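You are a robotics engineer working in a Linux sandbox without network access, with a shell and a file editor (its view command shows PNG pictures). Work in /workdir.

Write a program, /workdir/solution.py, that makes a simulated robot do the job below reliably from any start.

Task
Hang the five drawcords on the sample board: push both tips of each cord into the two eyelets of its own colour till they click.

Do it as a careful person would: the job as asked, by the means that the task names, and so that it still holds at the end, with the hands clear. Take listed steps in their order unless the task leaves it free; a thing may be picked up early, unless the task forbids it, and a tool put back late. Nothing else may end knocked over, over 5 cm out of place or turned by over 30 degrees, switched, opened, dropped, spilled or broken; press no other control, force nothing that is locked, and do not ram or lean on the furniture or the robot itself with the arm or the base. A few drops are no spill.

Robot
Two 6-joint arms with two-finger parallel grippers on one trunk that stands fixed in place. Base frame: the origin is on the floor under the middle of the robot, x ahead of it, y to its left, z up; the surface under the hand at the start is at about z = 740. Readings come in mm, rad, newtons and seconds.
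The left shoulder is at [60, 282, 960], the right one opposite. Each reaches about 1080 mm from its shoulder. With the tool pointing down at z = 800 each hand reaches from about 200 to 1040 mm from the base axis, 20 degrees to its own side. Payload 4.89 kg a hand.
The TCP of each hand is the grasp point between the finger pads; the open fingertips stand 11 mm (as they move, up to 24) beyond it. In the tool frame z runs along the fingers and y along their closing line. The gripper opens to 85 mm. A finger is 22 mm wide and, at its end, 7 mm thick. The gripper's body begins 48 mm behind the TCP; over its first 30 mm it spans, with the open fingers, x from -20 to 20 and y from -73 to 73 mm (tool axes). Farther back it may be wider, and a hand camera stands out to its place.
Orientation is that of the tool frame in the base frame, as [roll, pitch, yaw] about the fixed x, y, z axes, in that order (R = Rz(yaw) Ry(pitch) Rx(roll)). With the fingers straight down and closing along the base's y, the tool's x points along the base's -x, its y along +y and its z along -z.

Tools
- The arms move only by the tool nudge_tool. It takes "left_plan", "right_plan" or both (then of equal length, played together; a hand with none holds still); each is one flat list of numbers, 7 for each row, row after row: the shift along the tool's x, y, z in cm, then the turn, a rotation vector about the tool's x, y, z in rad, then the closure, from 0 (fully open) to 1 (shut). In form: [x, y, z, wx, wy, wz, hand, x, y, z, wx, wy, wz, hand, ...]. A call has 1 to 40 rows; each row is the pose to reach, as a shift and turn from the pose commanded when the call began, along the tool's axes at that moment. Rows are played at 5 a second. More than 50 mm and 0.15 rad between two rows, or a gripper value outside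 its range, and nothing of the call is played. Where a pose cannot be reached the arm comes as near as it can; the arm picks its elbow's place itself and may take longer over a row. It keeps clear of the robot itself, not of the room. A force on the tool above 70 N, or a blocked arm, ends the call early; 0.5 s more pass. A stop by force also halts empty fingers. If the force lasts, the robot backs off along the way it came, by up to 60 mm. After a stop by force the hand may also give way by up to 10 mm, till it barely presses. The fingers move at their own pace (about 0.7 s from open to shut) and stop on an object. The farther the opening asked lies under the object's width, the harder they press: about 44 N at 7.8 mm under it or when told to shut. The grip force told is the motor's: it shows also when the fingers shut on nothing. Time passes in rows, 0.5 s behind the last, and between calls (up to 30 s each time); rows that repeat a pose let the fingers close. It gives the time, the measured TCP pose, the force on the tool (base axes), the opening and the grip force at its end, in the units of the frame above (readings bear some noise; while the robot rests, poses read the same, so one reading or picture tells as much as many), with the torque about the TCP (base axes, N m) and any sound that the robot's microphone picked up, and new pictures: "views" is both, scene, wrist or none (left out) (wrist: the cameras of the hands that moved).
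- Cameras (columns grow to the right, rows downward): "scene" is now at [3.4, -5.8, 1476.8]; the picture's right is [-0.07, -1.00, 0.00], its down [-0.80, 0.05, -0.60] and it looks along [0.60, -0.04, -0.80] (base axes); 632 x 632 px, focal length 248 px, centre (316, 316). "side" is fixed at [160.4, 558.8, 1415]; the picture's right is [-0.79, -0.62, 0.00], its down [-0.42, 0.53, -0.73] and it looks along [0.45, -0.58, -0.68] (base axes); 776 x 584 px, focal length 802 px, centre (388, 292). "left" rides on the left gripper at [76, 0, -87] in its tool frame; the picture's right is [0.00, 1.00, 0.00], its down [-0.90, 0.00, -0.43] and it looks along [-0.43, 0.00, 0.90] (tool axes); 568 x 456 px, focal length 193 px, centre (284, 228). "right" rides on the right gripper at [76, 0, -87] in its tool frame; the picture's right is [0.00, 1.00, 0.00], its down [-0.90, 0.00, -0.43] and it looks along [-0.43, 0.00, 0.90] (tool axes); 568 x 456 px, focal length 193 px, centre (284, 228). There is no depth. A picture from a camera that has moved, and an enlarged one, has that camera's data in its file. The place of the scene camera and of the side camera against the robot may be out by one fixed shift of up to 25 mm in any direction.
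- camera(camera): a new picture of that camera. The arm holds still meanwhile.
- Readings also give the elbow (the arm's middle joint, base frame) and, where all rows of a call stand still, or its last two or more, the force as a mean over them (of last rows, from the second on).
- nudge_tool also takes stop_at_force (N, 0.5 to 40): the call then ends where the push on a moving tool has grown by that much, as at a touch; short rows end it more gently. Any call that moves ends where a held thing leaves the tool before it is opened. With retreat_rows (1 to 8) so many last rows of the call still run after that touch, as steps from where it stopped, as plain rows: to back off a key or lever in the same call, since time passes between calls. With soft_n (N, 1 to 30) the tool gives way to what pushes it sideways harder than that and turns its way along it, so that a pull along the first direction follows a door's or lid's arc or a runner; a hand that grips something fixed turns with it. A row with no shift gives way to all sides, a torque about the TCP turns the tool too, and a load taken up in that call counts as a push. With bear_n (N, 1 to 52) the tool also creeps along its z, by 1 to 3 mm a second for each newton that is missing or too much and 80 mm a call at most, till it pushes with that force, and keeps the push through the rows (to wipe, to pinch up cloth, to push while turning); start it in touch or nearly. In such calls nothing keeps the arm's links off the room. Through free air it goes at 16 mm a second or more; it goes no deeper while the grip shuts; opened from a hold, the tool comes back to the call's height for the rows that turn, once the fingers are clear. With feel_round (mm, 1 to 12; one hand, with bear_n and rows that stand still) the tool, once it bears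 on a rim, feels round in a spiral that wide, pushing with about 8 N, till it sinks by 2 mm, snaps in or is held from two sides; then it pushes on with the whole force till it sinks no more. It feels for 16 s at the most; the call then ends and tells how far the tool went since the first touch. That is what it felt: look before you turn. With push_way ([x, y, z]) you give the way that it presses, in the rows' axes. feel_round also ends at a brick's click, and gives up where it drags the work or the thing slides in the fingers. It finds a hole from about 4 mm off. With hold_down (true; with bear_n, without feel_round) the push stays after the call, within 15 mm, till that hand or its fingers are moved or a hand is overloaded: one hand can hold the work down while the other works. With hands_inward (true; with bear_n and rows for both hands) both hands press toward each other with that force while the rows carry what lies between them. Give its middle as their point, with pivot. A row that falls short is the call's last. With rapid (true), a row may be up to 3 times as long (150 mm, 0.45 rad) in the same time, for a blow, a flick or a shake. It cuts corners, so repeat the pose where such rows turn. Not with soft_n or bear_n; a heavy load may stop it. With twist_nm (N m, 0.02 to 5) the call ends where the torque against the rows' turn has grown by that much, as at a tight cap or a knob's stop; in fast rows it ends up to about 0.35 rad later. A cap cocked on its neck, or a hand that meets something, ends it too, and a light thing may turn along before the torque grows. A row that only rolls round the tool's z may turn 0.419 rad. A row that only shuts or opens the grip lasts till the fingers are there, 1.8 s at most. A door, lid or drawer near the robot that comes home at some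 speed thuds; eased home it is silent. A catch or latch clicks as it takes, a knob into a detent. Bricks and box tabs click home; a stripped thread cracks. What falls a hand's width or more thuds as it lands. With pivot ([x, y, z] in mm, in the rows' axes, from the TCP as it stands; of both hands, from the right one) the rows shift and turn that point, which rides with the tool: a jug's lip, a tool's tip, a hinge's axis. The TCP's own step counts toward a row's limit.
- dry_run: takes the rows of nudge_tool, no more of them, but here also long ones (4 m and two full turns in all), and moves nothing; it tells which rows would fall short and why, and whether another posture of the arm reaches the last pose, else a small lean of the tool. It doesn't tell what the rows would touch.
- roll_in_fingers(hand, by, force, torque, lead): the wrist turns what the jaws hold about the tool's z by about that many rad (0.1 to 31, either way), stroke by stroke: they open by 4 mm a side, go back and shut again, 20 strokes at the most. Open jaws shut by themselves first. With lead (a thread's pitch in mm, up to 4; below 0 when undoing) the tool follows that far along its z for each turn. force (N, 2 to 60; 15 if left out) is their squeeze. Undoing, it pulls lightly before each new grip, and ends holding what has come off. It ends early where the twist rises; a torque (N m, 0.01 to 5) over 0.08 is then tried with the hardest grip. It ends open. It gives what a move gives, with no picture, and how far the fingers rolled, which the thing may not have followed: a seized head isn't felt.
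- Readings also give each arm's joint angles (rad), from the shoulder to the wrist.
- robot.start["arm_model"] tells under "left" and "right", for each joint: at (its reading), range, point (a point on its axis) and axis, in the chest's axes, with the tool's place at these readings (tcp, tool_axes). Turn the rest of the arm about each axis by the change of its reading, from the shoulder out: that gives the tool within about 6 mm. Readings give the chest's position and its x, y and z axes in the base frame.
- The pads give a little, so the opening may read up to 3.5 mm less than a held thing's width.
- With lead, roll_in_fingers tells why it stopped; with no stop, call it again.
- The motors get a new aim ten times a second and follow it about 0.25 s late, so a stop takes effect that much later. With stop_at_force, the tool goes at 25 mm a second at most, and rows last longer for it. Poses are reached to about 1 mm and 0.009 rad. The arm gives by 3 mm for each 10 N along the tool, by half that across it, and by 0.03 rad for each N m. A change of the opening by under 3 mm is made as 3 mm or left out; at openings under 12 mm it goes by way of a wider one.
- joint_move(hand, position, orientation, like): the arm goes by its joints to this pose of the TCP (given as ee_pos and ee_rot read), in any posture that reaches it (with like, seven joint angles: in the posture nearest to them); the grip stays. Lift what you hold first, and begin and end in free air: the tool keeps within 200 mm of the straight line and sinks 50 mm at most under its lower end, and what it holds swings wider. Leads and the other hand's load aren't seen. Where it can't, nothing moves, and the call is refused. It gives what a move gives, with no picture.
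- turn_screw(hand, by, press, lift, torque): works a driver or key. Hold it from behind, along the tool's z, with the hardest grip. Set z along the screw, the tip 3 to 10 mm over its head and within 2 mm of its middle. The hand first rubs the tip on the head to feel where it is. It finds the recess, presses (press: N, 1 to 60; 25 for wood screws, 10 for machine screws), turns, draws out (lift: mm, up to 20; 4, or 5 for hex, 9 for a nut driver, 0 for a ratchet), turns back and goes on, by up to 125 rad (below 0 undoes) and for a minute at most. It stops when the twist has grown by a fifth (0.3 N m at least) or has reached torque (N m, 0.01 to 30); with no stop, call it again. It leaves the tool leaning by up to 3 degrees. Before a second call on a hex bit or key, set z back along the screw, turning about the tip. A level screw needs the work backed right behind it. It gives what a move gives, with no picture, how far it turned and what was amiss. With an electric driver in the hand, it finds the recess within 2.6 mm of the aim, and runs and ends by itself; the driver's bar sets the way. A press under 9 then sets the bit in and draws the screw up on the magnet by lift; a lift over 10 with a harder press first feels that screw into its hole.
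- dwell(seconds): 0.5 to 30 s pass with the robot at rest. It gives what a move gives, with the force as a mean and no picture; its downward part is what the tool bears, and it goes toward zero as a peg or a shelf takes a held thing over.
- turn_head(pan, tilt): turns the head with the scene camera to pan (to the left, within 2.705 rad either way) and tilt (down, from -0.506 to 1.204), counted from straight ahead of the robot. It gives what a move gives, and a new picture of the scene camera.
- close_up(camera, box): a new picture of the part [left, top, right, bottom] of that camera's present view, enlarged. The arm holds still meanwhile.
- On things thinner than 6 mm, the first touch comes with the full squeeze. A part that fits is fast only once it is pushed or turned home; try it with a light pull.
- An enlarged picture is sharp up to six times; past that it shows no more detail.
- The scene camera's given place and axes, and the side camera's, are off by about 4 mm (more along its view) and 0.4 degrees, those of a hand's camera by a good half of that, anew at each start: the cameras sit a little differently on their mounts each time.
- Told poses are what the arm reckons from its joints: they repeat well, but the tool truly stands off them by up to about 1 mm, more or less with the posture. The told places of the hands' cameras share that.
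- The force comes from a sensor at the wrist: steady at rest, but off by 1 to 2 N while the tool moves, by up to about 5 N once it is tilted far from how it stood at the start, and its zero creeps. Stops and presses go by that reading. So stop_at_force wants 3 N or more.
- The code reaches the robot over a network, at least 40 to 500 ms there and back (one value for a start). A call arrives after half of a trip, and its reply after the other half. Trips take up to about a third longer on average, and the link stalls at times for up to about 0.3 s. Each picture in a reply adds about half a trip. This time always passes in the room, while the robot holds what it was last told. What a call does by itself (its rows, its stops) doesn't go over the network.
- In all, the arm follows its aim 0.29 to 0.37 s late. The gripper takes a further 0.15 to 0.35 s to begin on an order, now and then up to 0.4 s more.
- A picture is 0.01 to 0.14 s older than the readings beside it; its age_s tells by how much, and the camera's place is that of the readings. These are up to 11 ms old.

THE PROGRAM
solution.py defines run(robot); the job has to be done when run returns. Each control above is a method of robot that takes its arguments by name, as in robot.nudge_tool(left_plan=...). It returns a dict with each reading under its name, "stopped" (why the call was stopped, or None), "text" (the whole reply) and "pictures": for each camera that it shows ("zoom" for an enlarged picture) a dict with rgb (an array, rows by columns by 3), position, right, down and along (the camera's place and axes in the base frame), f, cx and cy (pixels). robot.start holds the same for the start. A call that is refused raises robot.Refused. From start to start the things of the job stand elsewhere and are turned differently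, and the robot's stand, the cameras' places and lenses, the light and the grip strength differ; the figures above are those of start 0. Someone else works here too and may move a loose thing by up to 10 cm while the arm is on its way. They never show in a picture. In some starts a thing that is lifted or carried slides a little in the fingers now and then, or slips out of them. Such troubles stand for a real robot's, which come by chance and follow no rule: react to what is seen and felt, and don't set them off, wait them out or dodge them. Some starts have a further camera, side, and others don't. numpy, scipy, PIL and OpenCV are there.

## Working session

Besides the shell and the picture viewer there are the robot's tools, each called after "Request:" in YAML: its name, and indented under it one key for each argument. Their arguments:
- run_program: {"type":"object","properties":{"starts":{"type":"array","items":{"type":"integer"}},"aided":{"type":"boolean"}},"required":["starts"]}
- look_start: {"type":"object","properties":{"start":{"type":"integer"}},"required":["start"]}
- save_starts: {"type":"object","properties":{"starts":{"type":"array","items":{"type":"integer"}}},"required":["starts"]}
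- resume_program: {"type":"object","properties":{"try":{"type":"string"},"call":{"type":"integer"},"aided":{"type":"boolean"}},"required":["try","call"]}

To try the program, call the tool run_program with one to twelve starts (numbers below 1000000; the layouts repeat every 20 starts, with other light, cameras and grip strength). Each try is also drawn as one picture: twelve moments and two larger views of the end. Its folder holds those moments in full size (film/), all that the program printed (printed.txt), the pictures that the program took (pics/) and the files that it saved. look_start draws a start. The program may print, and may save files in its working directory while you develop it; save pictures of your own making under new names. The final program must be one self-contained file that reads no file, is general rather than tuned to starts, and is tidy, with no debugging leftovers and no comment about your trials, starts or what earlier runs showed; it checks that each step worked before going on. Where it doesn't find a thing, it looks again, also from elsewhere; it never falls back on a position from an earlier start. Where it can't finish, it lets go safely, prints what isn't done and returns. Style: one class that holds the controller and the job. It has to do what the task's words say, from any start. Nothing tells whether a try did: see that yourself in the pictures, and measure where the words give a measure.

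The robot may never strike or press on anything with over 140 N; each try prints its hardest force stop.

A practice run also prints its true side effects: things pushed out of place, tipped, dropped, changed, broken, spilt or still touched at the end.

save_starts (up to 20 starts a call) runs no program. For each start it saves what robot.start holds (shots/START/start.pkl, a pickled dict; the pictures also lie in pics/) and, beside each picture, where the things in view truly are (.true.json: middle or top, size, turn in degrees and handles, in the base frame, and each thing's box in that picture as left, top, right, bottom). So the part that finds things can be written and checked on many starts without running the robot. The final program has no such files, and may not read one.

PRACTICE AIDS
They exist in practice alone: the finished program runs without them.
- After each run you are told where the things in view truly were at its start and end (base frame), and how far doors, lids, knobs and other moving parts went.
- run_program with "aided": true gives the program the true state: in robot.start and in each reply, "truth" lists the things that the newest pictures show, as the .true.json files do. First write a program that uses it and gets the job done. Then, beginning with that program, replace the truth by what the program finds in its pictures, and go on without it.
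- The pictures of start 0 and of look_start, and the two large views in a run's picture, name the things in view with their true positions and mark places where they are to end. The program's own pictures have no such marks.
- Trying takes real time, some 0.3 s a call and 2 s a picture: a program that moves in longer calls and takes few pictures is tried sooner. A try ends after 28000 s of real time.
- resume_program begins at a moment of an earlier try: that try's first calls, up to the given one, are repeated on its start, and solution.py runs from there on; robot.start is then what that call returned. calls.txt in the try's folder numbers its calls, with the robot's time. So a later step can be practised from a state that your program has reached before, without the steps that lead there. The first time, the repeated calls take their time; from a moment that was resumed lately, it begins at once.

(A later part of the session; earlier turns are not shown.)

```bash
cd /workdir && ls && wc -l hanger.py && sed -n 1,420p hanger.py
```

```text
__pycache__
brief.sh
build.sh
closeups.py
cordpics.py
data.py
dev.py
ed.py
exp.py
exp2.py
exp3.py
hanger.py
hanger_v2.py
mont.py
off.py
pics
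resume.py
runs
shots
show.sh
solution.py
solution_v1.py
start0
t1.py
t2.py
t3.py
t4.py
t5.py
t6.py
t7.py
t8.py
tv.py
tv2.py
tv3.py
util.py
view
vis.py
xlib.py
1072 hanger.py
"""Hang the five drawcords on the sample board.

The robot maps the table with its hand cameras, does one step and maps it again. A step either lays a cord
aside, or plugs a cord's first tip and leaves the second one lying in front of it, or plugs that second tip.
A kinked cord is combed straight in between, while it hangs by its first tip.

Lengths are in mm and angles in rad. A spot is (x, y, yaw) on the table, a pose is (x, y, z, yaw, pitch, roll)
counted from fingers straight down, and a table map is an array with one cell for each square millimetre.
"""
from functools import cache
from types import SimpleNamespace

import cv2
import numpy as np
from scipy import ndimage
from scipy.optimize import least_squares
from scipy.spatial.transform import Rotation

COLOURS = ("red", "yellow", "blue", "white", "black")
RED, YELLOW, BLUE, WHITE, BLACK, BARE, OTHER, UNSEEN = range(8)

TABLE_Z = 740.0
MAP_ORIGIN, MAP_SHAPE = np.array([150.0, -550.0]), (950, 1100)
TIP_RADIUS, BARREL_LENGTH, PIN_LENGTH = 6.0, 28.0, 16.0
EYELET_PITCH, EYELET_HEIGHT = 40.0, 52.0
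EYELETS = np.array([[0.0, (4.5 - k) * EYELET_PITCH, EYELET_HEIGHT] for k in range(10)])
BOARD_LENGTH, BOARD_DEPTH, BOARD_HEIGHT = 418.0, 25.0, 86.0
LOW, BULKY, TALL = 12.0, 60.0, 300.0  # heights assumed for cords, for other things, and for walls and stands
LOOP_LENGTH, LOOP_WIDTH = 165.0, 90.0  # the strip that a hung cord takes before its eyelets
FREE_TIP = np.array([-175.0, -115.0])  # where the bend in a half-hung cord puts its free tip, from the left eyelet
COMB_END = np.array([-310.0, -140.0])  # where combing a half-hung cord ends, from its eyelet

SIDES = {"left": 1, "right": -1}
ARM_AXIS, ARM_OFFSET, ARM_SPAN = np.array([60.0, 420.0]), 134.0, 803.0
WRIST_AHEAD, WRIST_LEVEL, WRIST_RANGE = 100.0, 718.0, 2.98
WORK_WIDTH = 340.0  # how far to its own side a hand works
DOWN = np.diag([-1.0, 1.0, -1.0])
FINGER_SIDE, FINGER_PAD, FINGER_END = 11.0, 1.5, 8.0
FINGER_LENGTH = 24.0  # from the TCP to the ends of nearly shut fingers
CLEAR_OF_FINGERS = 0.04  # the slope in a hand's picture below which the fingers may show
WIDE, LOOSE = 0.48, 0.65  # closures: as wide as the next eyelet allows, and letting a bent cord run through
AJAR, SNUG, SHUT = 0.75, 0.82, 1.0  # closures: well clear of a barrel, just clear of it, and gripping
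HOLD_BACK = 14.0  # from the front of a barrel to where it is gripped
SLANT = 1.4  # run over drop when a cord is laid down: enough to keep it drawn out
HOVER_Z, CARRY_Z, SURVEY_Z = 880.0, 1090.0, 1120.0
MAX_STEPS = 70


def partner(hand):
    return "left" if hand == "right" else "right"


def turn(yaw):
    """Rotation by yaw about the vertical."""
    return Rotation.from_euler("z", yaw).as_matrix()


def lattice(*axes):
    """All combinations of the given coordinates, as an array of points."""
    return np.stack(np.meshgrid(*axes, indexing="ij"), axis=-1).astype(float)


def patch(along, across, step=1.0):
    """Points that fill a rectangle given by its two (low, high) ranges."""
    return lattice(*(np.arange(low, high + 0.01, step) for low, high in (along, across))).reshape(-1, 2)


def placed(spot, local):
    """Base-frame places of points given in the level frame of a spot (x, y, yaw); heights count from the table."""
    local = np.asarray(local, float)
    size = local.shape[-1]
    return local @ turn(spot[2])[:size, :size].T + (spot[0], spot[1], TABLE_Z)[:size]


def disc(radius):
    return cv2.getStructuringElement(cv2.MORPH_ELLIPSE, (2 * radius + 1,) * 2)


def grown(mask, radius):
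    return cv2.dilate(mask.astype(np.uint8), disc(radius)) > 0


def opened(mask, radius):
    return cv2.morphologyEx(mask.astype(np.uint8), cv2.MORPH_OPEN, disc(radius)) > 0


def sample(grid, places):
    """A table map's values at base-frame places."""
    cells = np.rint(places[..., :2] - MAP_ORIGIN).astype(int)
    return grid[cells[..., 0].clip(0, MAP_SHAPE[0] - 1), cells[..., 1].clip(0, MAP_SHAPE[1] - 1)]


def outline(corners):
    """A table map that is true within the hull of the given places."""
    cells = np.rint(corners[..., 1::-1] - MAP_ORIGIN[::-1]).astype(np.int32).reshape(-1, 2)
    return cv2.fillConvexPoly(np.zeros(MAP_SHAPE, np.uint8), cv2.convexHull(cells), 1) > 0


def project(view, points):
    """Pixel (column, row) of base-frame points."""
    local = (points - view.position) @ view.axes
    return view.centre + view.f * local[..., :2] / np.maximum(local[..., 2:], 1.0)


def rectify(view, image, points):
    """The image's values at a 2-D lattice of base-frame points; NaN outside the picture."""
    pixels = project(view, points).astype(np.float32)
    return cv2.remap(image, pixels[..., 0], pixels[..., 1], cv2.INTER_LINEAR, borderValue=(np.nan,) * 3)


def tints_of(rgb):
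    """Log brightness, log red/green and log blue/green of each pixel, relative to the wood around it."""
    log = np.log(cv2.GaussianBlur(rgb.astype(np.float32), (0, 0), 0.7) + 4.0)
    tints = np.dstack([log[..., 1], log[..., 0] - log[..., 1], log[..., 2] - log[..., 1]])
    brown = (abs(tints[..., 1] - 0.38) < 0.2) & (abs(tints[..., 2] + 0.36) < 0.24)
    overall = np.median(tints[brown] if brown.any() else tints.reshape(-1, 3), axis=0)
    wood = overall
    for _ in range(3):
        weight = (abs(tints - wood) < (0.7, 0.1, 0.1)).all(axis=-1)[..., None].astype(np.float32)
        wood = ((cv2.blur(tints * weight, (61, 61)) + 0.02 * overall)
                / (cv2.blur(weight, (61, 61))[..., None] + 0.02))
    return tints - wood


def classify(tints):
    """A colour, BARE, OTHER or UNSEEN for each tint."""
    light, red, blue = np.moveaxis(tints, -1, 0)
    cool = blue - red
    return np.select(
        [np.isnan(light), (blue < -0.25) & (light > 0.0), red > 0.17, cool > 0.95,
         (cool > 0.3) & (blue > 0.14) & (light > 0.4), (cool > 0.27) & (light <= 0.4), light > 0.6],
        [UNSEEN, YELLOW, RED, BLUE, WHITE, BLACK, OTHER], BARE).astype(np.uint8)


def steepest(places, slope):
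    """Where a slope peaks, to a fraction of a step."""
    peak = int(np.argmax(slope))
    near = slice(max(peak - 6, 0), peak + 7)
    return np.average(places[near], weights=np.maximum(slope[near] - 0.4 * slope[peak], 0.0) + 1e-9)


def mount_error(view, tcp, axes, opening):
    """How far a hand camera truly sits from its told place (tool axes), from the open fingers' grey sides."""
    image = np.log(view.rgb.astype(np.float32) + 4.0)
    edge = opening / 2 + FINGER_PAD
    across, along = edge + np.arange(-8.0, 8.0, 0.1), FINGER_END + np.arange(-9.0, 9.0, 0.1)
    middle = np.arange(-12.0, -4.0, 0.5)

    def brightness(y, z):
        return rectify(view, image, tcp + lattice([FINGER_SIDE], y, z)[0] @ axes.T).mean(axis=-1)

    sides, ends = [], []
    for sign in (1, -1):
        rim, side, link = (np.nan_to_num(brightness(sign * (across + shift), middle).mean(axis=1))
                           for shift in (0.0, 2.5, 6.5))
        inner = steepest(across, ndimage.gaussian_filter1d(rim, 2.5, order=1) * (side - link).clip(0.0))
        contrast = (brightness(sign * (inner + np.arange(0.5, 2.0, 0.2)), along).mean(axis=0)
                    - brightness(sign * (inner - np.arange(0.4, 1.0, 0.2)), along).mean(axis=0))
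        sides.append(sign * inner)
        ends.append(steepest(along, -ndimage.gaussian_filter1d(contrast.clip(0.0), 3.0, order=1)))
    if abs(ends[0] - ends[1]) > 2.5:
        return None
    told = (view.position - tcp) @ axes
    seen = np.array([FINGER_SIDE, np.mean(sides), np.mean(ends)])
    scale = 2 * edge / (sides[0] - sides[1])
    return np.array([FINGER_SIDE, 0.0, FINGER_END]) + scale * (told - seen) - told


def find_panels(view):
    """The board's rough spot and its colours from left to right, or None where the view shows no such row."""
    labels = classify(view.tints).astype(np.float32)
    marks = np.vstack([lattice([0.0], [-30, 0, 30], [42, 58]).reshape(-1, 3),
                       lattice([5.0, 20.0], [-32, 32], [BOARD_HEIGHT]).reshape(-1, 3)])
    marks = marks + lattice([0.0], np.arange(2, -3, -1) * 2 * EYELET_PITCH, [0.0]).reshape(5, 1, 3)
    places = patch((450, 950), (-250, 250), 5.0)
    best, found = 2.8, None
    for yaw in np.radians(np.arange(-24, 25, 4)):
        points = np.pad(places, ((0, 0), (0, 1)))[:, None] + placed((0, 0, yaw), marks.reshape(-1, 3))
        pixels = project(view, points).astype(np.float32)
        seen = cv2.remap(labels, pixels[..., 0], pixels[..., 1], cv2.INTER_NEAREST, borderValue=UNSEEN)
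        shares = np.stack([(seen.reshape(len(places), 5, -1) == colour).mean(axis=2) for colour in range(5)], axis=2)
        order = shares.argmax(axis=2)
        scores = shares.max(axis=2).sum(axis=1) * (np.sort(order, axis=1) == range(5)).all(axis=1)
        index = int(scores.argmax())
        if scores[index] > best:
            best, found = scores[index], (np.append(places[index], yaw), order[index].tolist())
    return found


def fit_eyelets(view, board):
    """The board's spot that puts its ten eyelets where the view shows dark holes in metal rings, or None."""
    image = np.log(view.rgb.astype(np.float32) + 4.0)
    radius = np.linalg.norm(lattice(*[np.arange(-7.0, 7.1, 0.5)] * 2), axis=-1)
    ring = ((radius > 3.0) & (radius < 5.5)).astype(np.float32)
    hole = (radius < 2.0).astype(np.float32)
    for window in (16.0, 4.0):
        offsets = lattice([0.0], *[np.arange(-window - 7, window + 7.1, 0.5)] * 2)[0]
        pixels = []
        for eyelet in EYELETS:
            points = placed(board, eyelet + offsets)
            seen = np.nan_to_num(rectify(view, image, points).min(axis=-1))
            mean = cv2.filter2D(seen, -1, ring / ring.sum())
            spread = np.sqrt(np.abs(cv2.filter2D(seen ** 2, -1, ring / ring.sum()) - mean ** 2))
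            match = (mean - spread - cv2.filter2D(seen, -1, hole / hole.sum()))[14:-14, 14:-14]
            pixels.append(project(view, points[14:-14, 14:-14].reshape(-1, 3)[match.argmax()]))
        fit = least_squares(lambda s: (project(view, placed(s[:3], EYELETS + (0, 0, s[3]))) - pixels).ravel(),
                            np.append(board, 0.0), loss="cauchy", x_scale=(1, 1, 0.005, 1))
        board = fit.x[:3]
    agreeing = np.linalg.norm(fit.fun.reshape(-1, 2), axis=1) < 2.0
    return board if agreeing.sum() >= 8 and abs(fit.x[3]) < 5.0 else None


def table_edge(view, board):
    """Where the table ends before the board: the first sharp line that runs across the view."""
    along = np.arange(-600.0, -300.0)
    tints = rectify(view, view.tints, placed(board, lattice(along, np.arange(-300.0, 300.0, 3.0), [0.0])[:, :, 0]))
    change = np.linalg.norm(tints[6:] - tints[:-6], axis=-1)
    sharp = (change > 0.2).sum(axis=1) > 0.45 * np.maximum(np.isfinite(change).sum(axis=1), 60)
    return along[3:-3][sharp].max() if sharp.any() else along[0]


def behind_board(camera, board):
    """A table map of what the board covers or hides from a camera at this place, at the tips' height."""
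    rays = placed(board, lattice([-2.0, BOARD_DEPTH + 5], [-BOARD_LENGTH / 2 - 3, BOARD_LENGTH / 2 + 3],
                                 [0.0, BOARD_HEIGHT + 4]).reshape(-1, 3)) - camera
    return outline(camera + rays * (TABLE_Z + TIP_RADIUS - camera[2]) / rays[:, 2:])


def table_labels(view, board):
    """A table map of what the view shows at the tips' height, with the board and what it hides left unseen."""
    cells = lattice(*(low + np.arange(size) for low, size in zip(MAP_ORIGIN, MAP_SHAPE)), [TABLE_Z + TIP_RADIUS])
    tints = rectify(view, view.tints, cells[:, :, 0])
    labels = classify(tints)
    neutral = (labels == WHITE) | (labels == BLACK)
    neutral_near_blue = neutral & grown(labels == BLUE, 1)
    neutral &= ~neutral_near_blue
    light = cv2.GaussianBlur(np.where(neutral, tints[..., 0] - 0.33, 0.0), (0, 0), 1.5)
    labels[neutral] = np.where(light[neutral] > 0.0, WHITE, BLACK)
    labels[neutral_near_blue] = BLUE
    labels[behind_board(view.position, board)] = UNSEEN
    return labels


def find_tips(mask):
    """Up to two spots (x, y, yaw) of the fronts of the tip barrels in one cord's mask, best first."""
    parts = ((1.0, patch((-19, -1), (-4, 4), 2.0)), (0.3, patch((-24, -21), (-2, 2), 2.0)),
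             (-0.3, patch((-19, -1), (8, 10), 2.0)), (-0.3, patch((-19, -1), (-10, -8), 2.0)),
             (-0.2, patch((1, 3), (4, 6))), (-0.2, patch((1, 3), (-6, -4))),
             (-0.1, patch((-28, -25), (5, 7))), (-0.1, patch((-28, -25), (-7, -5))),
             (-0.15, patch((19, 29), (-3, 3), 2.0)), (0.3, patch((-2, -1), (-5, 5))))
    shape = np.vstack([points for _, points in parts]) + (10.0, 0.0)
    weights = np.concatenate([np.full(len(points), weight / len(points)) for weight, points in parts])
    tail = lattice(np.arange(-19.0, -35.0, -3.0), np.linspace(-1, 1, 13))
    tail[..., 1] *= 0.5 * -tail[..., 0] - 7.0
    middles = np.argwhere(cv2.erode(mask.astype(np.uint8), disc(4))) + MAP_ORIGIN
    if not len(middles):
        return []
    yaws = np.radians(np.arange(-180, 180, 4))
    scores = np.stack([sample(mask, middles[:, None] + placed((0, 0, yaw), shape)) @ weights
                       + 0.4 * sample(mask, middles[:, None, None] + placed((0, 0, yaw), tail)).any(axis=2).mean(axis=1)
                       for yaw in yaws], axis=1)
    tips = []
    while len(tips) < 2 and scores.max() > 1.55:
        middle, yaw = np.unravel_index(scores.argmax(), scores.shape)
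        near = np.linalg.norm(middles - middles[middle], axis=1)
        good = (scores - scores.max() + 0.06).clip(0.0) * (near < 4)[:, None] * (np.cos(yaws - yaws[yaw]) > 0.9)
        heading = np.angle(good.sum(axis=0) @ np.exp(1j * yaws))
        front = good.sum(axis=1) @ middles / good.sum() + placed((0, 0, heading), (10.0, 0.0))
        tips.append(np.append(front, heading))
        scores[(abs((middles - middles[middle]) @ turn(heading)[:2, :2]) < (18, 8)).all(axis=1)] = 0.0
    return tips


def depth_gauge(view, mask, place):
    """A function that tells how far inside a picture's mask the points near a place are seen, in mm."""
    depths = ndimage.distance_transform_edt(mask) - ndimage.distance_transform_edt(~mask)
    depths = ndimage.gaussian_filter(depths, 1.5) * ((place - view.position) @ view.axes[:, 2]) / view.f
    return lambda points: ndimage.map_coordinates(depths.T, np.moveaxis(project(view, points), -1, 0), order=1, cval=-9)


def fit_tip(views, colour, spot):
    """The tip near a spot whose outline fits all the views: its grip point's x, y, z, its yaw and its tilt, or None."""
    place = placed(spot, (0.0, 0.0, TIP_RADIUS))
    gauges = [depth_gauge(view, np.isin(classify(view.tints), (colour, WHITE, BLACK, OTHER)), place) for view in views]
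    ring = [(5 * np.cos(angle), 5 * np.sin(angle)) for angle in np.arange(8) * np.pi / 4]
    # Points on the barrel's axis, on its rim, on the pin and beyond it; each with the depths that count, and a weight.
    marks = np.array([(x, 0, 0, -9, min(6.5, 16.5 + 0.5 * x, 3 - 0.6 * x), 0.11) for x in range(-26, 0, 3)]
                     + [(-1.5, *side, -3, 0.7, 0.25) for side in ring]
                     + [(x, 0, 0, -2, 1.3, 0.12) for x in (5, 8, 11, 14)]
                     + [(21, *side, -3.5, 0, -0.05) for side in ring])

    def merit(tips):
        axes = Rotation.from_euler("YZ", tips[:, :2:-1] * (1, -1)).as_matrix()
        points = tips[:, None, :3] + (marks[:, :3] + (HOLD_BACK, 0, 0)) @ axes
        return np.mean([gauge(points).clip(marks[:, 3], marks[:, 4]) @ marks[:, 5] for gauge in gauges], axis=0)

    middles = placed(spot, lattice(*[np.arange(-24, 25, 2)] * 2, np.arange(6, 40, 2)).reshape(-1, 3))
    middles = middles[np.argsort(-np.min([gauge(middles) for gauge in gauges], axis=0))[:80]]
    angles = np.radians(lattice(np.arange(0, 360, 12), np.arange(-72, 73, 12)).reshape(-1, 2))
    tips = np.hstack([np.repeat(middles, len(angles), axis=0), np.tile(angles, (len(middles), 1))])
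    random = np.random.default_rng(0)
    for keep, spread in ((1000, 1.5), (300, 1.0), (50, 0.7), (10, 0.4), (3, 0.2)):
        tips = np.repeat(tips[np.argsort(-merit(tips))[:keep]], 12000 // keep, axis=0)
        tips += spread * random.normal(size=tips.shape) * (1.0, 1.0, 1.0, 0.08, 0.08)
    merits = merit(tips)
    return tips[merits.argmax()] if merits.max() > 6.8 else None


def heading(hand, place):
    """The tool's yaw at which the wrist stands in the middle of its range."""
    x, y = place[:2] - ARM_AXIS * (1, SIDES[hand])
    return np.arctan2(y, x) + SIDES[hand] * np.arcsin(ARM_OFFSET / np.hypot(x, y))


def wrist_yaw(hand, spot):
    """The yaw nearest to the spot's that the wrist can take there."""
    middle = heading(hand, spot)
    return middle + np.clip((spot[2] - middle + np.pi) % (2 * np.pi) - np.pi, -WRIST_RANGE, WRIST_RANGE)


def longest_reach(z):
    """How far from its first axis an arm holds the tool upright at this height."""
    return np.hypot(np.sqrt(ARM_SPAN ** 2 - (z - WRIST_LEVEL) ** 2) + WRIST_AHEAD, ARM_OFFSET)


def reaches(hand, places):
    """Whether the hand can work at these places, clear of the resting hand and of the walls."""
    x, y = places[..., 0], places[..., 1] * SIDES[hand]
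    radius = np.hypot(x - ARM_AXIS[0], y - ARM_AXIS[1])
    return (radius > 330.0) & (radius < longest_reach(TABLE_Z + BULKY)) & (y > -140.0) & (y < WORK_WIDTH)


def upright(hand, place, z, yaw):
    """The pose with the fingers straight down over a place, or as near to it as the arm's length and wrist allow."""
    axis = ARM_AXIS * (1, SIDES[hand])
    arm = place[:2] - axis
    place = axis + arm * min(1.0, longest_reach(z) / np.linalg.norm(arm))
    middle = heading(hand, place)
    return np.array([*place, z, np.clip(yaw, middle - WRIST_RANGE, middle + WRIST_RANGE), 0.0, 0.0])


def tool_axes(pose):
    return Rotation.from_euler("ZYX", pose[3:]).as_matrix() @ DOWN


@cache
def hand_hull(thickness):
    """Points on the underside of a hand that stands on the table, with its fingers round something this thick."""
    inner = thickness / 2 + 3.0
    parts = ((patch((-7, 13), (inner, 19), 2.0), 0.0), (patch((-7, 13), (-19, -inner), 2.0), 0.0),
             (patch((-16, 16), (-44, 44), 4.0), 30.0), (patch((-24, 24), (-68, 68), 4.0), 72.0),
             (patch((-104, 48), (-48, 48), 8.0), 96.0), (patch((-32, 32), (-80, 80), 8.0), 96.0))
    return np.vstack([np.column_stack([points, np.full(len(points), height)]) for points, height in parts])


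def hand_fits(heights, spot, thickness, pitch=0.0):
    """Whether the hand can come down at a spot round something this thick without meeting anything."""
    hull = Rotation.from_euler("ZY", (spot[2], pitch)).apply(hand_hull(thickness).copy())
    return (sample(heights, spot[:2] + hull[:, :2]) > hull[:, 2].clip(0.0)).sum() <= 3


def find_cord(mask):
    """The most cord-like group of cells in one colour's mask, or None."""
    count, groups = cv2.connectedComponents(grown(mask, 10).astype(np.uint8))
    thick = np.bincount(groups[opened(mask, 4)], minlength=count)
    thin = np.bincount(groups[mask], minlength=count) - thick
    scores = (thin + 2 * np.minimum(thick, 600)) * (thin > 0.5 * thick) * (thin > 300)
    return mask & (groups == scores.argmax()) if scores.any() else None


def find_barrels(cord):
    """The middles of a cord's thick parts, the largest first."""
    _, _, sizes, middles = cv2.connectedComponentsWithStats(opened(cord, 4).astype(np.uint8))
    return middles[1:, ::-1][np.argsort(-sizes[1:, cv2.CC_STAT_AREA])] + MAP_ORIGIN


def is_folded(cord, spot):
    """Whether the cord turns sharply aside behind the barrel that lies at this spot."""
    fan = lattice(np.arange(-18.0, -43.0, -3.0), np.linspace(-1, 1, 21))
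    fan[..., 1] *= 0.5 * fan[..., 0]
    return sample(cord, placed(spot, fan)).any(axis=1).mean() < 0.6


def pinch_spots(cord):
    """Spots along a cord's bare stretches, those farthest from its tips first."""
    barrels = opened(cord, 4)
    depth = cv2.GaussianBlur(cord.astype(np.float32), (0, 0), 1.5)
    places = np.argwhere((depth > 0.6) & ~grown(barrels, 14))[::3] + MAP_ORIGIN
    yaws = np.radians(np.arange(0, 180, 10))
    line = patch((-11, 11), (0, 0))
    along = np.stack([sample(depth, places[:, None] + placed((0, 0, yaw), line)).mean(axis=1) for yaw in yaws], axis=1)
    if not len(places):
        return np.zeros((0, 3))
    merit = 60.0 * along.max(axis=1)
    if barrels.any():
        merit += sample(ndimage.distance_transform_edt(~barrels), places).clip(0.0, 125.0)
    order = [index for index in np.argsort(-merit) if along[index].max() > 0.5]
    return np.column_stack([places, yaws[along.argmax(axis=1)]])[order]


class CordHanger:
    """Drives the two arms and hangs the cords. A step that goes wrong raises RuntimeError."""

    def __init__(self, robot):
        self.robot = robot
        self.readings = robot.start
        self.closure = dict.fromkeys(SIDES, 0.0)
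        self.mount = {hand: np.zeros(3) for hand in SIDES}
        self.lens = {hand: self.lens_of(hand, robot.start["pictures"][hand]) for hand in SIDES}
        self.snapped = False
        self.board = None
        self.edge = None  # where the table ends, in the board's frame
        self.order = []  # the colours along the board, from left to right
        self.labels = np.full(MAP_SHAPE, UNSEEN, np.uint8)
        self.heights = np.zeros(MAP_SHAPE)
        self.cords = {}  # the cells of each cord that is not hung yet
        self.filled = set()  # the eyelets with a tip in them, as last seen
        self.clicked = set()  # those whose tip was heard to go home
        self.grip_z = TABLE_Z + FINGER_LENGTH  # the TCP's height when the held thing lay on the table
        self.tilt = 0.0  # how far the held tip points upward when the fingers point straight down
```

```bash
cd /workdir && sed -n 420,760p hanger.py
```

```text
        self.tilt = 0.0  # how far the held tip points upward when the fingers point straight down
        self.refuge = None  # the spot where a held tip is to be put back if its step fails
        self.misses = []  # the spots where a grasp failed
        self.target = None  # the colour that is being hung
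        self.laid = set()  # the colours that were laid aside since a first tip was last taken
        self.unruly = set()  # the colours whose cords may be kinked, so that their tips need not lie flat
        self.balks = 0  # how often in a row a tip has failed to click
        self.combs = [0] * len(COLOURS)  # how often each cord has been combed since its first tip was plugged

    # Motion

    def pose(self, hand):
        position = np.array(self.readings[hand + "_ee_pos"])
        angles = Rotation.from_matrix(self.axes(hand) @ DOWN).as_euler("ZYX")
        middle = heading(hand, position)
        return np.array([*position, middle + (angles[0] - middle + np.pi) % (2 * np.pi) - np.pi, *angles[1:]])

    def axes(self, hand):
        return Rotation.from_euler("xyz", self.readings[hand + "_ee_rot"]).as_matrix()

    def opening(self, hand):
        return self.readings[hand + "_gripper_width"]

    def holds(self, hand):
        return self.closure[hand] == SHUT and self.opening(hand) > 1.5

    def heard(self, sound):
        return any(line.startswith("heard") and sound in line for line in self.readings["text"].splitlines())

    def play(self, rows, **options):
        """Play up to 40 poses for each hand in one call."""
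        plans = {}
        for hand, poses in rows.items():
            position, axes = self.pose(hand)[:3], self.axes(hand)
            plans[hand + "_plan"] = [
                float(value) for pose in poses for value in (
                    *((pose[:3] - position) @ axes / 10.0),
                    *Rotation.from_matrix(axes.T @ tool_axes(pose)).as_rotvec(), self.closure[hand])]
        self.readings = self.robot.nudge_tool(**plans, **options)
        self.snapped |= self.heard("snap")
        if self.heard("pop") and self.target is not None:
            self.clicked -= set(self.eyelets_of(self.target))

    def rows_through(self, hand, path, step):
        rows = [self.pose(hand)]
        for pose in path:
            change = pose - rows[-1]
            count = int(max(np.linalg.norm(change[:3]) / step, np.linalg.norm(change[3:]) / 0.12)) + 1
            rows += list(np.linspace(rows[-1], pose, count + 1)[1:])
        return rows[1:]

    def move(self, paths, step=40.0):
        """Take the hands together through their lists of poses, at most step mm a row."""
        rows = {hand: self.rows_through(hand, path, step) for hand, path in paths.items() if path}
        length = max(map(len, rows.values()), default=0)
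        rows = {hand: poses + poses[-1:] * (length - len(poses)) for hand, poses in rows.items()}
        for first in range(0, length, 40):
            part = {hand: poses[first:first + 40] for hand, poses in rows.items()}
            self.play(part)
            if self.readings["stopped"]:
                raise RuntimeError(f"a move was stopped: {self.readings['stopped']}")
            if any(np.linalg.norm(self.pose(hand)[:3] - poses[-1][:3]) > 12.0 for hand, poses in part.items()):
                raise RuntimeError("a hand fell short of where it was sent")

    def feel(self, hand, pose, force, step=3.0):
        """Go slowly toward a pose; true if a touch ended the move."""
        self.play({hand: self.rows_through(hand, [pose], step)[:40]}, stop_at_force=force)
        return bool(self.readings["stopped"])

    def set_fingers(self, hand, closure):
        self.closure[hand] = closure
        self.play({hand: [self.pose(hand)]})

    def rise(self, hand, z):
        """The way straight up to a height."""
        pose = self.pose(hand)
        levels = np.linspace(pose[2], z, max(int(np.ceil((z - pose[2] - 3.0) / 80.0)), 0) + 1)[1:]
        return [upright(hand, pose, level, pose[3]) for level in levels]

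    def rest(self, hand):
        """The way to where a hand waits while the other works."""
        return self.rise(hand, HOVER_Z) + [np.array([470.0, 330.0 * SIDES[hand], SURVEY_Z, 0.0, 0.0, 0.0])]

    # Seeing

    def lens_of(self, hand, picture):
        """A hand camera's full view in the tool frame."""
        axes = self.axes(hand)
        return SimpleNamespace(
            position=(np.array(picture["position"]) - self.readings[hand + "_ee_pos"]) @ axes,
            axes=axes.T @ np.column_stack([picture[name] for name in ("right", "down", "along")]),
            f=picture["f"], centre=np.array([picture["cx"], picture["cy"]]), size=picture["rgb"].shape[1::-1])

    def look(self, hand, points, with_fingers=False):
        """A hand camera's view, enlarged to take in the given points."""
        lens, axes = self.lens[hand], self.axes(hand)
        pixels = project(lens, (points.reshape(-1, 3) - self.pose(hand)[:3]) @ axes)
        bottom = lens.size[1] if with_fingers else lens.centre[1] + CLEAR_OF_FINGERS * lens.f
        pixels = pixels.clip(0, (lens.size[0], bottom))
        box = [int(value) for value in (*pixels.min(axis=0), *pixels.max(axis=0))]
        picture = self.robot.close_up(camera=hand, box=box)["pictures"]["zoom"]
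        view = SimpleNamespace(
            rgb=picture["rgb"], tints=tints_of(picture["rgb"]), position=picture["position"] + axes @ self.mount[hand],
            axes=np.column_stack([picture[name] for name in ("right", "down", "along")]),
            f=picture["f"], centre=np.array([picture["cx"], picture["cy"]]) - 0.5)
        view.tints[max(int(view.centre[1] + CLEAR_OF_FINGERS * view.f), 0):] = np.nan
        return view

    def calibrate(self, hand):
        """Find where the hand's camera truly sits, from the open fingers."""
        for _ in range(4):
            tcp, axes = self.pose(hand)[:3], self.axes(hand)
            view = self.look(hand, tcp + lattice([FINGER_SIDE], [-56, 56], [-18, 22]) @ axes.T, with_fingers=True)
            error = mount_error(view, tcp, axes, self.opening(hand))
            if error is not None:
                self.mount[hand] = error
                return
            self.move({hand: [self.pose(hand) - (30.0, 0, 0, 0, 0, 0)]})

    def locate_board(self):
        """Find the board from high up, then measure it by its eyelets from near by."""
        for hand, x, y in (("right", 500, -20), ("left", 500, 60), ("right", 440, -120), ("left", 600, 0)):
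            self.move({other: self.rest(other) for other in SIDES})
            self.move({hand: [np.array([x, y, 1060.0, 0.0, -0.45, 0.0])]})
            found = find_panels(self.look(hand, lattice([520, 950], [-380, 380], [TABLE_Z, TABLE_Z + BOARD_HEIGHT])))
            if found is None:
                continue
            rough, self.order = found
            self.move({hand: [np.array([*placed(rough, (-140.0, 0.0, 170.0)), rough[2], -0.65, 0.0])]})
            view = self.look(hand, placed(rough, lattice([0.0], [-230, 230], [0.0, BOARD_HEIGHT])))
            self.board = fit_eyelets(view, rough)
            if self.board is not None:
                return True
        return False

    def map_area(self, hand, along, across):
        """Look at a rectangle given in the board's frame and enter it in the table map."""
        view = self.look(hand, placed(self.board, lattice(along, across, [0.0, EYELET_HEIGHT])))
        self.enter(view, outline(placed(self.board, lattice(along, across))))
        return view

    def enter(self, view, area):
        labels = table_labels(view, self.board)
        fresh = (labels != UNSEEN) & (area | (self.labels == UNSEEN))
        self.labels[fresh] = labels[fresh]

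    def stand_over(self, along, lean):
        self.move({hand: self.rise(hand, HOVER_Z) + [
            np.array([*placed(self.board, (along, 170.0 * side)), SURVEY_Z, self.board[2], -lean, 0.0])]
            for hand, side in SIDES.items()})

    def survey(self):
        """Map the table before the board, and behind it too if a cord is missing, and see which eyelets are filled."""
        self.labels[:] = UNSEEN
        self.filled = set()
        self.stand_over(-140.0, -0.25)
        views = [self.map_area(hand, (-510, -230), (0, 380 * side)) for hand, side in SIDES.items()]
        if self.edge is None:
            self.edge = max(table_edge(view, self.board) for view in views)
        self.stand_over(-140.0, 0.1)
        for hand, side in SIDES.items():
            view = self.map_area(hand, (-230, 50), (0, 380 * side))
            self.filled |= {k for k in range(len(EYELETS)) if EYELETS[k, 1] * side > 0 and self.shows_tip(view, k)}
        self.clicked &= self.filled
        self.read_map()
        if any(colour not in self.cords or not find_tips(self.cords[colour]) for colour in self.pending()):
            self.stand_over(-20.0, 0.35)
            for hand, side in SIDES.items():
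                self.map_area(hand, (20, 320), (0, 340 * side))
            self.read_map()

    def shows_tip(self, view, eyelet):
        barrel = lattice(np.arange(-20.0, -9.0), np.arange(-3.0, 4.0), [0.0])[:, :, 0]
        labels = classify(rectify(view, view.tints, placed(self.board, EYELETS[eyelet] + barrel)))
        return (labels == self.order[eyelet // 2]).mean() > (0.6 if eyelet in self.clicked else 0.8)

    def read_map(self):
        """Work out from the table map where the loose cords lie and how high things stand."""
        self.labels[self.strip((-900, self.edge), (-900, 900))] = UNSEEN
        taken = (self.labels != BARE) & (self.labels != UNSEEN)
        bulky = grown(opened(~opened(~taken, 1), 13), 7)
        self.heights = np.where(opened(taken, 1), LOW, 0.0)
        self.heights[bulky] = BULKY
        wide = opened(bulky | (self.labels == UNSEEN), 35)
        self.heights[bulky & wide & self.strip((BOARD_DEPTH + 40, 900), (-900, 900))] = TALL
        for eyelet in self.filled:
            self.heights[self.strip((-70, 0), EYELETS[eyelet, 1] + (-TIP_RADIUS, TIP_RADIUS))] = BULKY
        self.heights[self.strip((0, BOARD_DEPTH), (-BOARD_LENGTH / 2, BOARD_LENGTH / 2))] = BOARD_HEIGHT
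        cords = {colour: find_cord((self.labels == colour) & ~bulky) for colour in self.pending()}
        self.cords = {colour: cord for colour, cord in cords.items() if cord is not None}

    # Planning

    def strip(self, along, across):
        """A table map of a rectangle given in the board's frame."""
        return outline(placed(self.board, lattice(along, across)))

    def eyelets_of(self, colour):
        """The colour's left and right eyelet."""
        return 2 * self.order.index(colour), 2 * self.order.index(colour) + 1

    def pending(self):
        return [colour for colour in self.order if not self.clicked.issuperset(self.eyelets_of(colour))]

    def lane(self, colour):
        """A table map of where the colour's cord will hang."""
        middle = EYELETS[list(self.eyelets_of(colour)), 1].mean()
        return self.strip((-LOOP_LENGTH, 0), (middle - LOOP_WIDTH / 2, middle + LOOP_WIDTH / 2))

    def comb_line(self, eyelet):
        """Where the cord leaves a tip in this eyelet, and where combing it ends."""
        root, end = placed(self.board, EYELETS[eyelet, :2] + [(-BARREL_LENGTH, 0.0), COMB_END])
        return root, np.maximum(end, (0.0, -WORK_WIDTH))

    def room(self, colour):
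        """A table map of what hanging the colour takes: its lane, and the way to where its free tip comes down."""
        left, right = self.eyelets_of(colour)
        if colour in self.unruly:
            return self.lane(colour) | grown(outline(np.array([self.comb_line(left), self.comb_line(right)])), 35)
        along, across = EYELETS[left, :2] + FREE_TIP
        return self.lane(colour) | self.strip((along - 50, along + 50), (across - 45, across + 50))

    def hands_for(self, colour):
        """The hands that reach the colour's eyelets, the nearer one first."""
        eyelets = placed(self.board, EYELETS[list(self.eyelets_of(colour))])
        hands = sorted(SIDES, key=lambda hand: -SIDES[hand] * eyelets[:, 1].mean())
        return [hand for hand in hands if reaches(hand, eyelets).all()] or hands[:1]

    def grasps(self, colour, hand, by_tip):
        """The spots where the hand can take a cord by a tip, or else by its bare length, best first."""
        cord = self.cords.get(colour)
        if cord is None:
            return []
        if not by_tip:
            spots = [spot + (0, 0, flip) for spot in pinch_spots(cord)
                     for flip in ((0, np.pi) if np.cos(spot[2]) > 0 else (np.pi, 0))]
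        elif self.combs[colour]:
            spots = [np.append(middle, self.board[2]) for middle in find_barrels(cord)]
        else:
            spots = [np.append(placed(tip, (-HOLD_BACK - 2.0, 0.0)), tip[2]) for tip in find_tips(cord)]
        heights = self.heights_beside(colour) if by_tip and colour in self.unruly else self.heights
        spots = [np.append(spot[:2], wrist_yaw(hand, spot)) for spot in spots
                 if reaches(hand, spot) and self.misses_at(spot) < 2]
        return [spot for spot in spots if hand_fits(heights, spot, 2 * TIP_RADIUS if by_tip else 8.0)]

    def misses_at(self, spot):
        return sum(np.linalg.norm(spot[:2] - miss[:2]) < 10.0 for miss in self.misses)

    def heights_beside(self, colour):
        """How high things stand, but for this cord."""
        return np.where(grown(self.cords[colour], 8) & (self.heights == LOW), 0.0, self.heights)

    def tip_grasps(self, colour):
        """Each (hand, spot) that takes one of the cord's tips and can bring it to its eyelet."""
        return [(hand, spot) for hand in self.hands_for(colour) for spot in self.grasps(colour, hand, True)]

    def lies_under(self, colour):
        """The cords that seem to lie across this one: it shows in pieces and they touch it."""
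        cord = self.cords[colour]
        _, pieces = cv2.connectedComponents(cord.astype(np.uint8))
        if (np.bincount(pieces[cord]) > 100).sum() < 2:
            return set()
        near = grown(cord, 2)
        return {other for other, cells in self.cords.items() if other != colour and (cells & near).sum() > 10}

    def in_the_way(self, colour):
        """The loose cords that lie in a colour's room or across its cord, the uppermost first."""
        room = self.room(colour)
        others = {other for other, cells in self.cords.items() if other != colour and (cells & room).sum() > 40}
        return sorted(others | self.lies_under(colour), key=lambda other: len(self.lies_under(other)))

    def bends_right(self, colour, spot):
        """Whether the cord lies to the right of this tip, as it does for the tip that belongs on the left."""
        middle = np.argwhere(self.cords[colour]).mean(axis=0) + MAP_ORIGIN
        return (middle - spot[:2]) @ turn(spot[2])[:2, 1] < 0.0

    def parking_spot(self, colour, hand):
        """The cost and the best place to lay a cord aside: the spot of its middle, with the yaw toward its tips."""
        pending = self.pending()
        cost = 6.0 * grown((self.heights > 0) & ~grown(self.cords[colour], 3), 10)
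        cost += 100.0 * (grown((self.heights > LOW) | (self.labels == UNSEEN), 25) | self.strip((-70, 900), (-900, 900)))
        for other in self.order:
            if other not in pending:
                cost += 30.0 * grown(self.lane(other), 15)
            elif pending.index(other) < pending.index(colour):
                cost += (40.0 if other == self.target else 3.0) * grown(self.room(other), 10)
        places = placed(self.board, patch((-460, -80), (-340, 340), 15.0))
        places = places[reaches(hand, places)]
        shape = np.vstack([patch((-10, 50), (-60, 60), 10.0), patch((60, 170), (-95, 95), 10.0)])
        options = []
        for yaw in self.board[2] + np.radians(np.arange(0, 360, 30)):
            left_tips = places + placed((0, 0, yaw), (130, 70))
            total = (sample(cost, places[:, None] + placed((0, 0, yaw), shape)).mean(axis=1)
                     + 0.3 * sample(cost, places[:, None] + placed((0, 0, yaw), shape + (50, 0))).mean(axis=1)
                     + 5.0 * ~np.any([reaches(owner, left_tips) for owner in self.hands_for(colour)], axis=0)
                     + 50.0 * ~reaches(hand, places + placed((0, 0, yaw), (SLANT * 170, 0)))
                     + 0.1 * (1.0 - np.cos(yaw - self.board[2])))
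            options.append((total.min(), np.append(places[total.argmin()], yaw)))
        return min(options, key=lambda option: option[0])

    # Handling

    def aim(self, hand, colour, spot, by_tip):
        """Hover over a spot and look from near by, till the hand stands over a place where it can take the cord."""
        self.move({partner(hand): self.rest(partner(hand)),
                   hand: [upright(hand, spot, z, spot[2]) for z in (HOVER_Z + 100.0, HOVER_Z)]})
        for _ in range(3):
            window = placed(spot, lattice([-90, 40], [-75, 75], [0.0]))
            area = outline(window)
            self.enter(self.look(hand, window), area)
            self.read_map()
            self.cords[colour] = np.where(area, self.labels == colour, self.cords.get(colour, False))
            spots = [seen for seen in self.grasps(colour, hand, by_tip) if sample(area, seen)
                     and np.linalg.norm(seen[:2] - spot[:2]) < 50.0 and abs(seen[2] - spot[2]) < 1.2]
            if not spots:
                break
            for seen in spots:
                if np.linalg.norm(seen[:2] - spot[:2]) < 12.0 and abs(seen[2] - spot[2]) < 0.3:
                    return seen
            spot = spots[0]
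            self.move({hand: [upright(hand, spot, HOVER_Z, spot[2])]})
        raise RuntimeError(f"the {COLOURS[colour]} cord can't be taken where it was seen")

    def sight(self, hand, colour, spot):
        """Look at a tip from above and from the sides; gives the spot to take it, its height there and its tilt."""
        walls = np.where(self.heights > BOARD_HEIGHT, self.heights, 0.0)

        def serves(pose):
            camera = pose[:3] + tool_axes(pose) @ self.lens[hand].position
            return (-190.0 < SIDES[hand] * pose[1] < 360.0 and hand_fits(walls, pose[[0, 1, 3]], 0.0)
                    and (pose[:2] - spot[:2]) @ turn(spot[2])[:2, 0] > -8.0
                    and not sample(grown(behind_board(camera, self.board), 20), spot))

        views = []
        for stands in (((0, -160), (100, -140), (0, -90)), ((0, 0), (100, 0)), ((0, 160), (100, 140), (0, 90))):
            pose = next(filter(serves, (upright(hand, at, HOVER_Z, spot[2]) for at in placed(spot, stands))), None)
            if pose is not None:
                over = [] if views else [upright(hand, pose, HOVER_Z + 100.0, spot[2])]
                self.move({partner(hand): self.rest(partner(hand)), hand: over + [pose]})
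                views.append(self.look(hand, placed(spot, lattice([-55, 55], [-55, 55], [0, 40]))))
        tip = fit_tip(views, colour, spot) if len(views) > 1 else None
```

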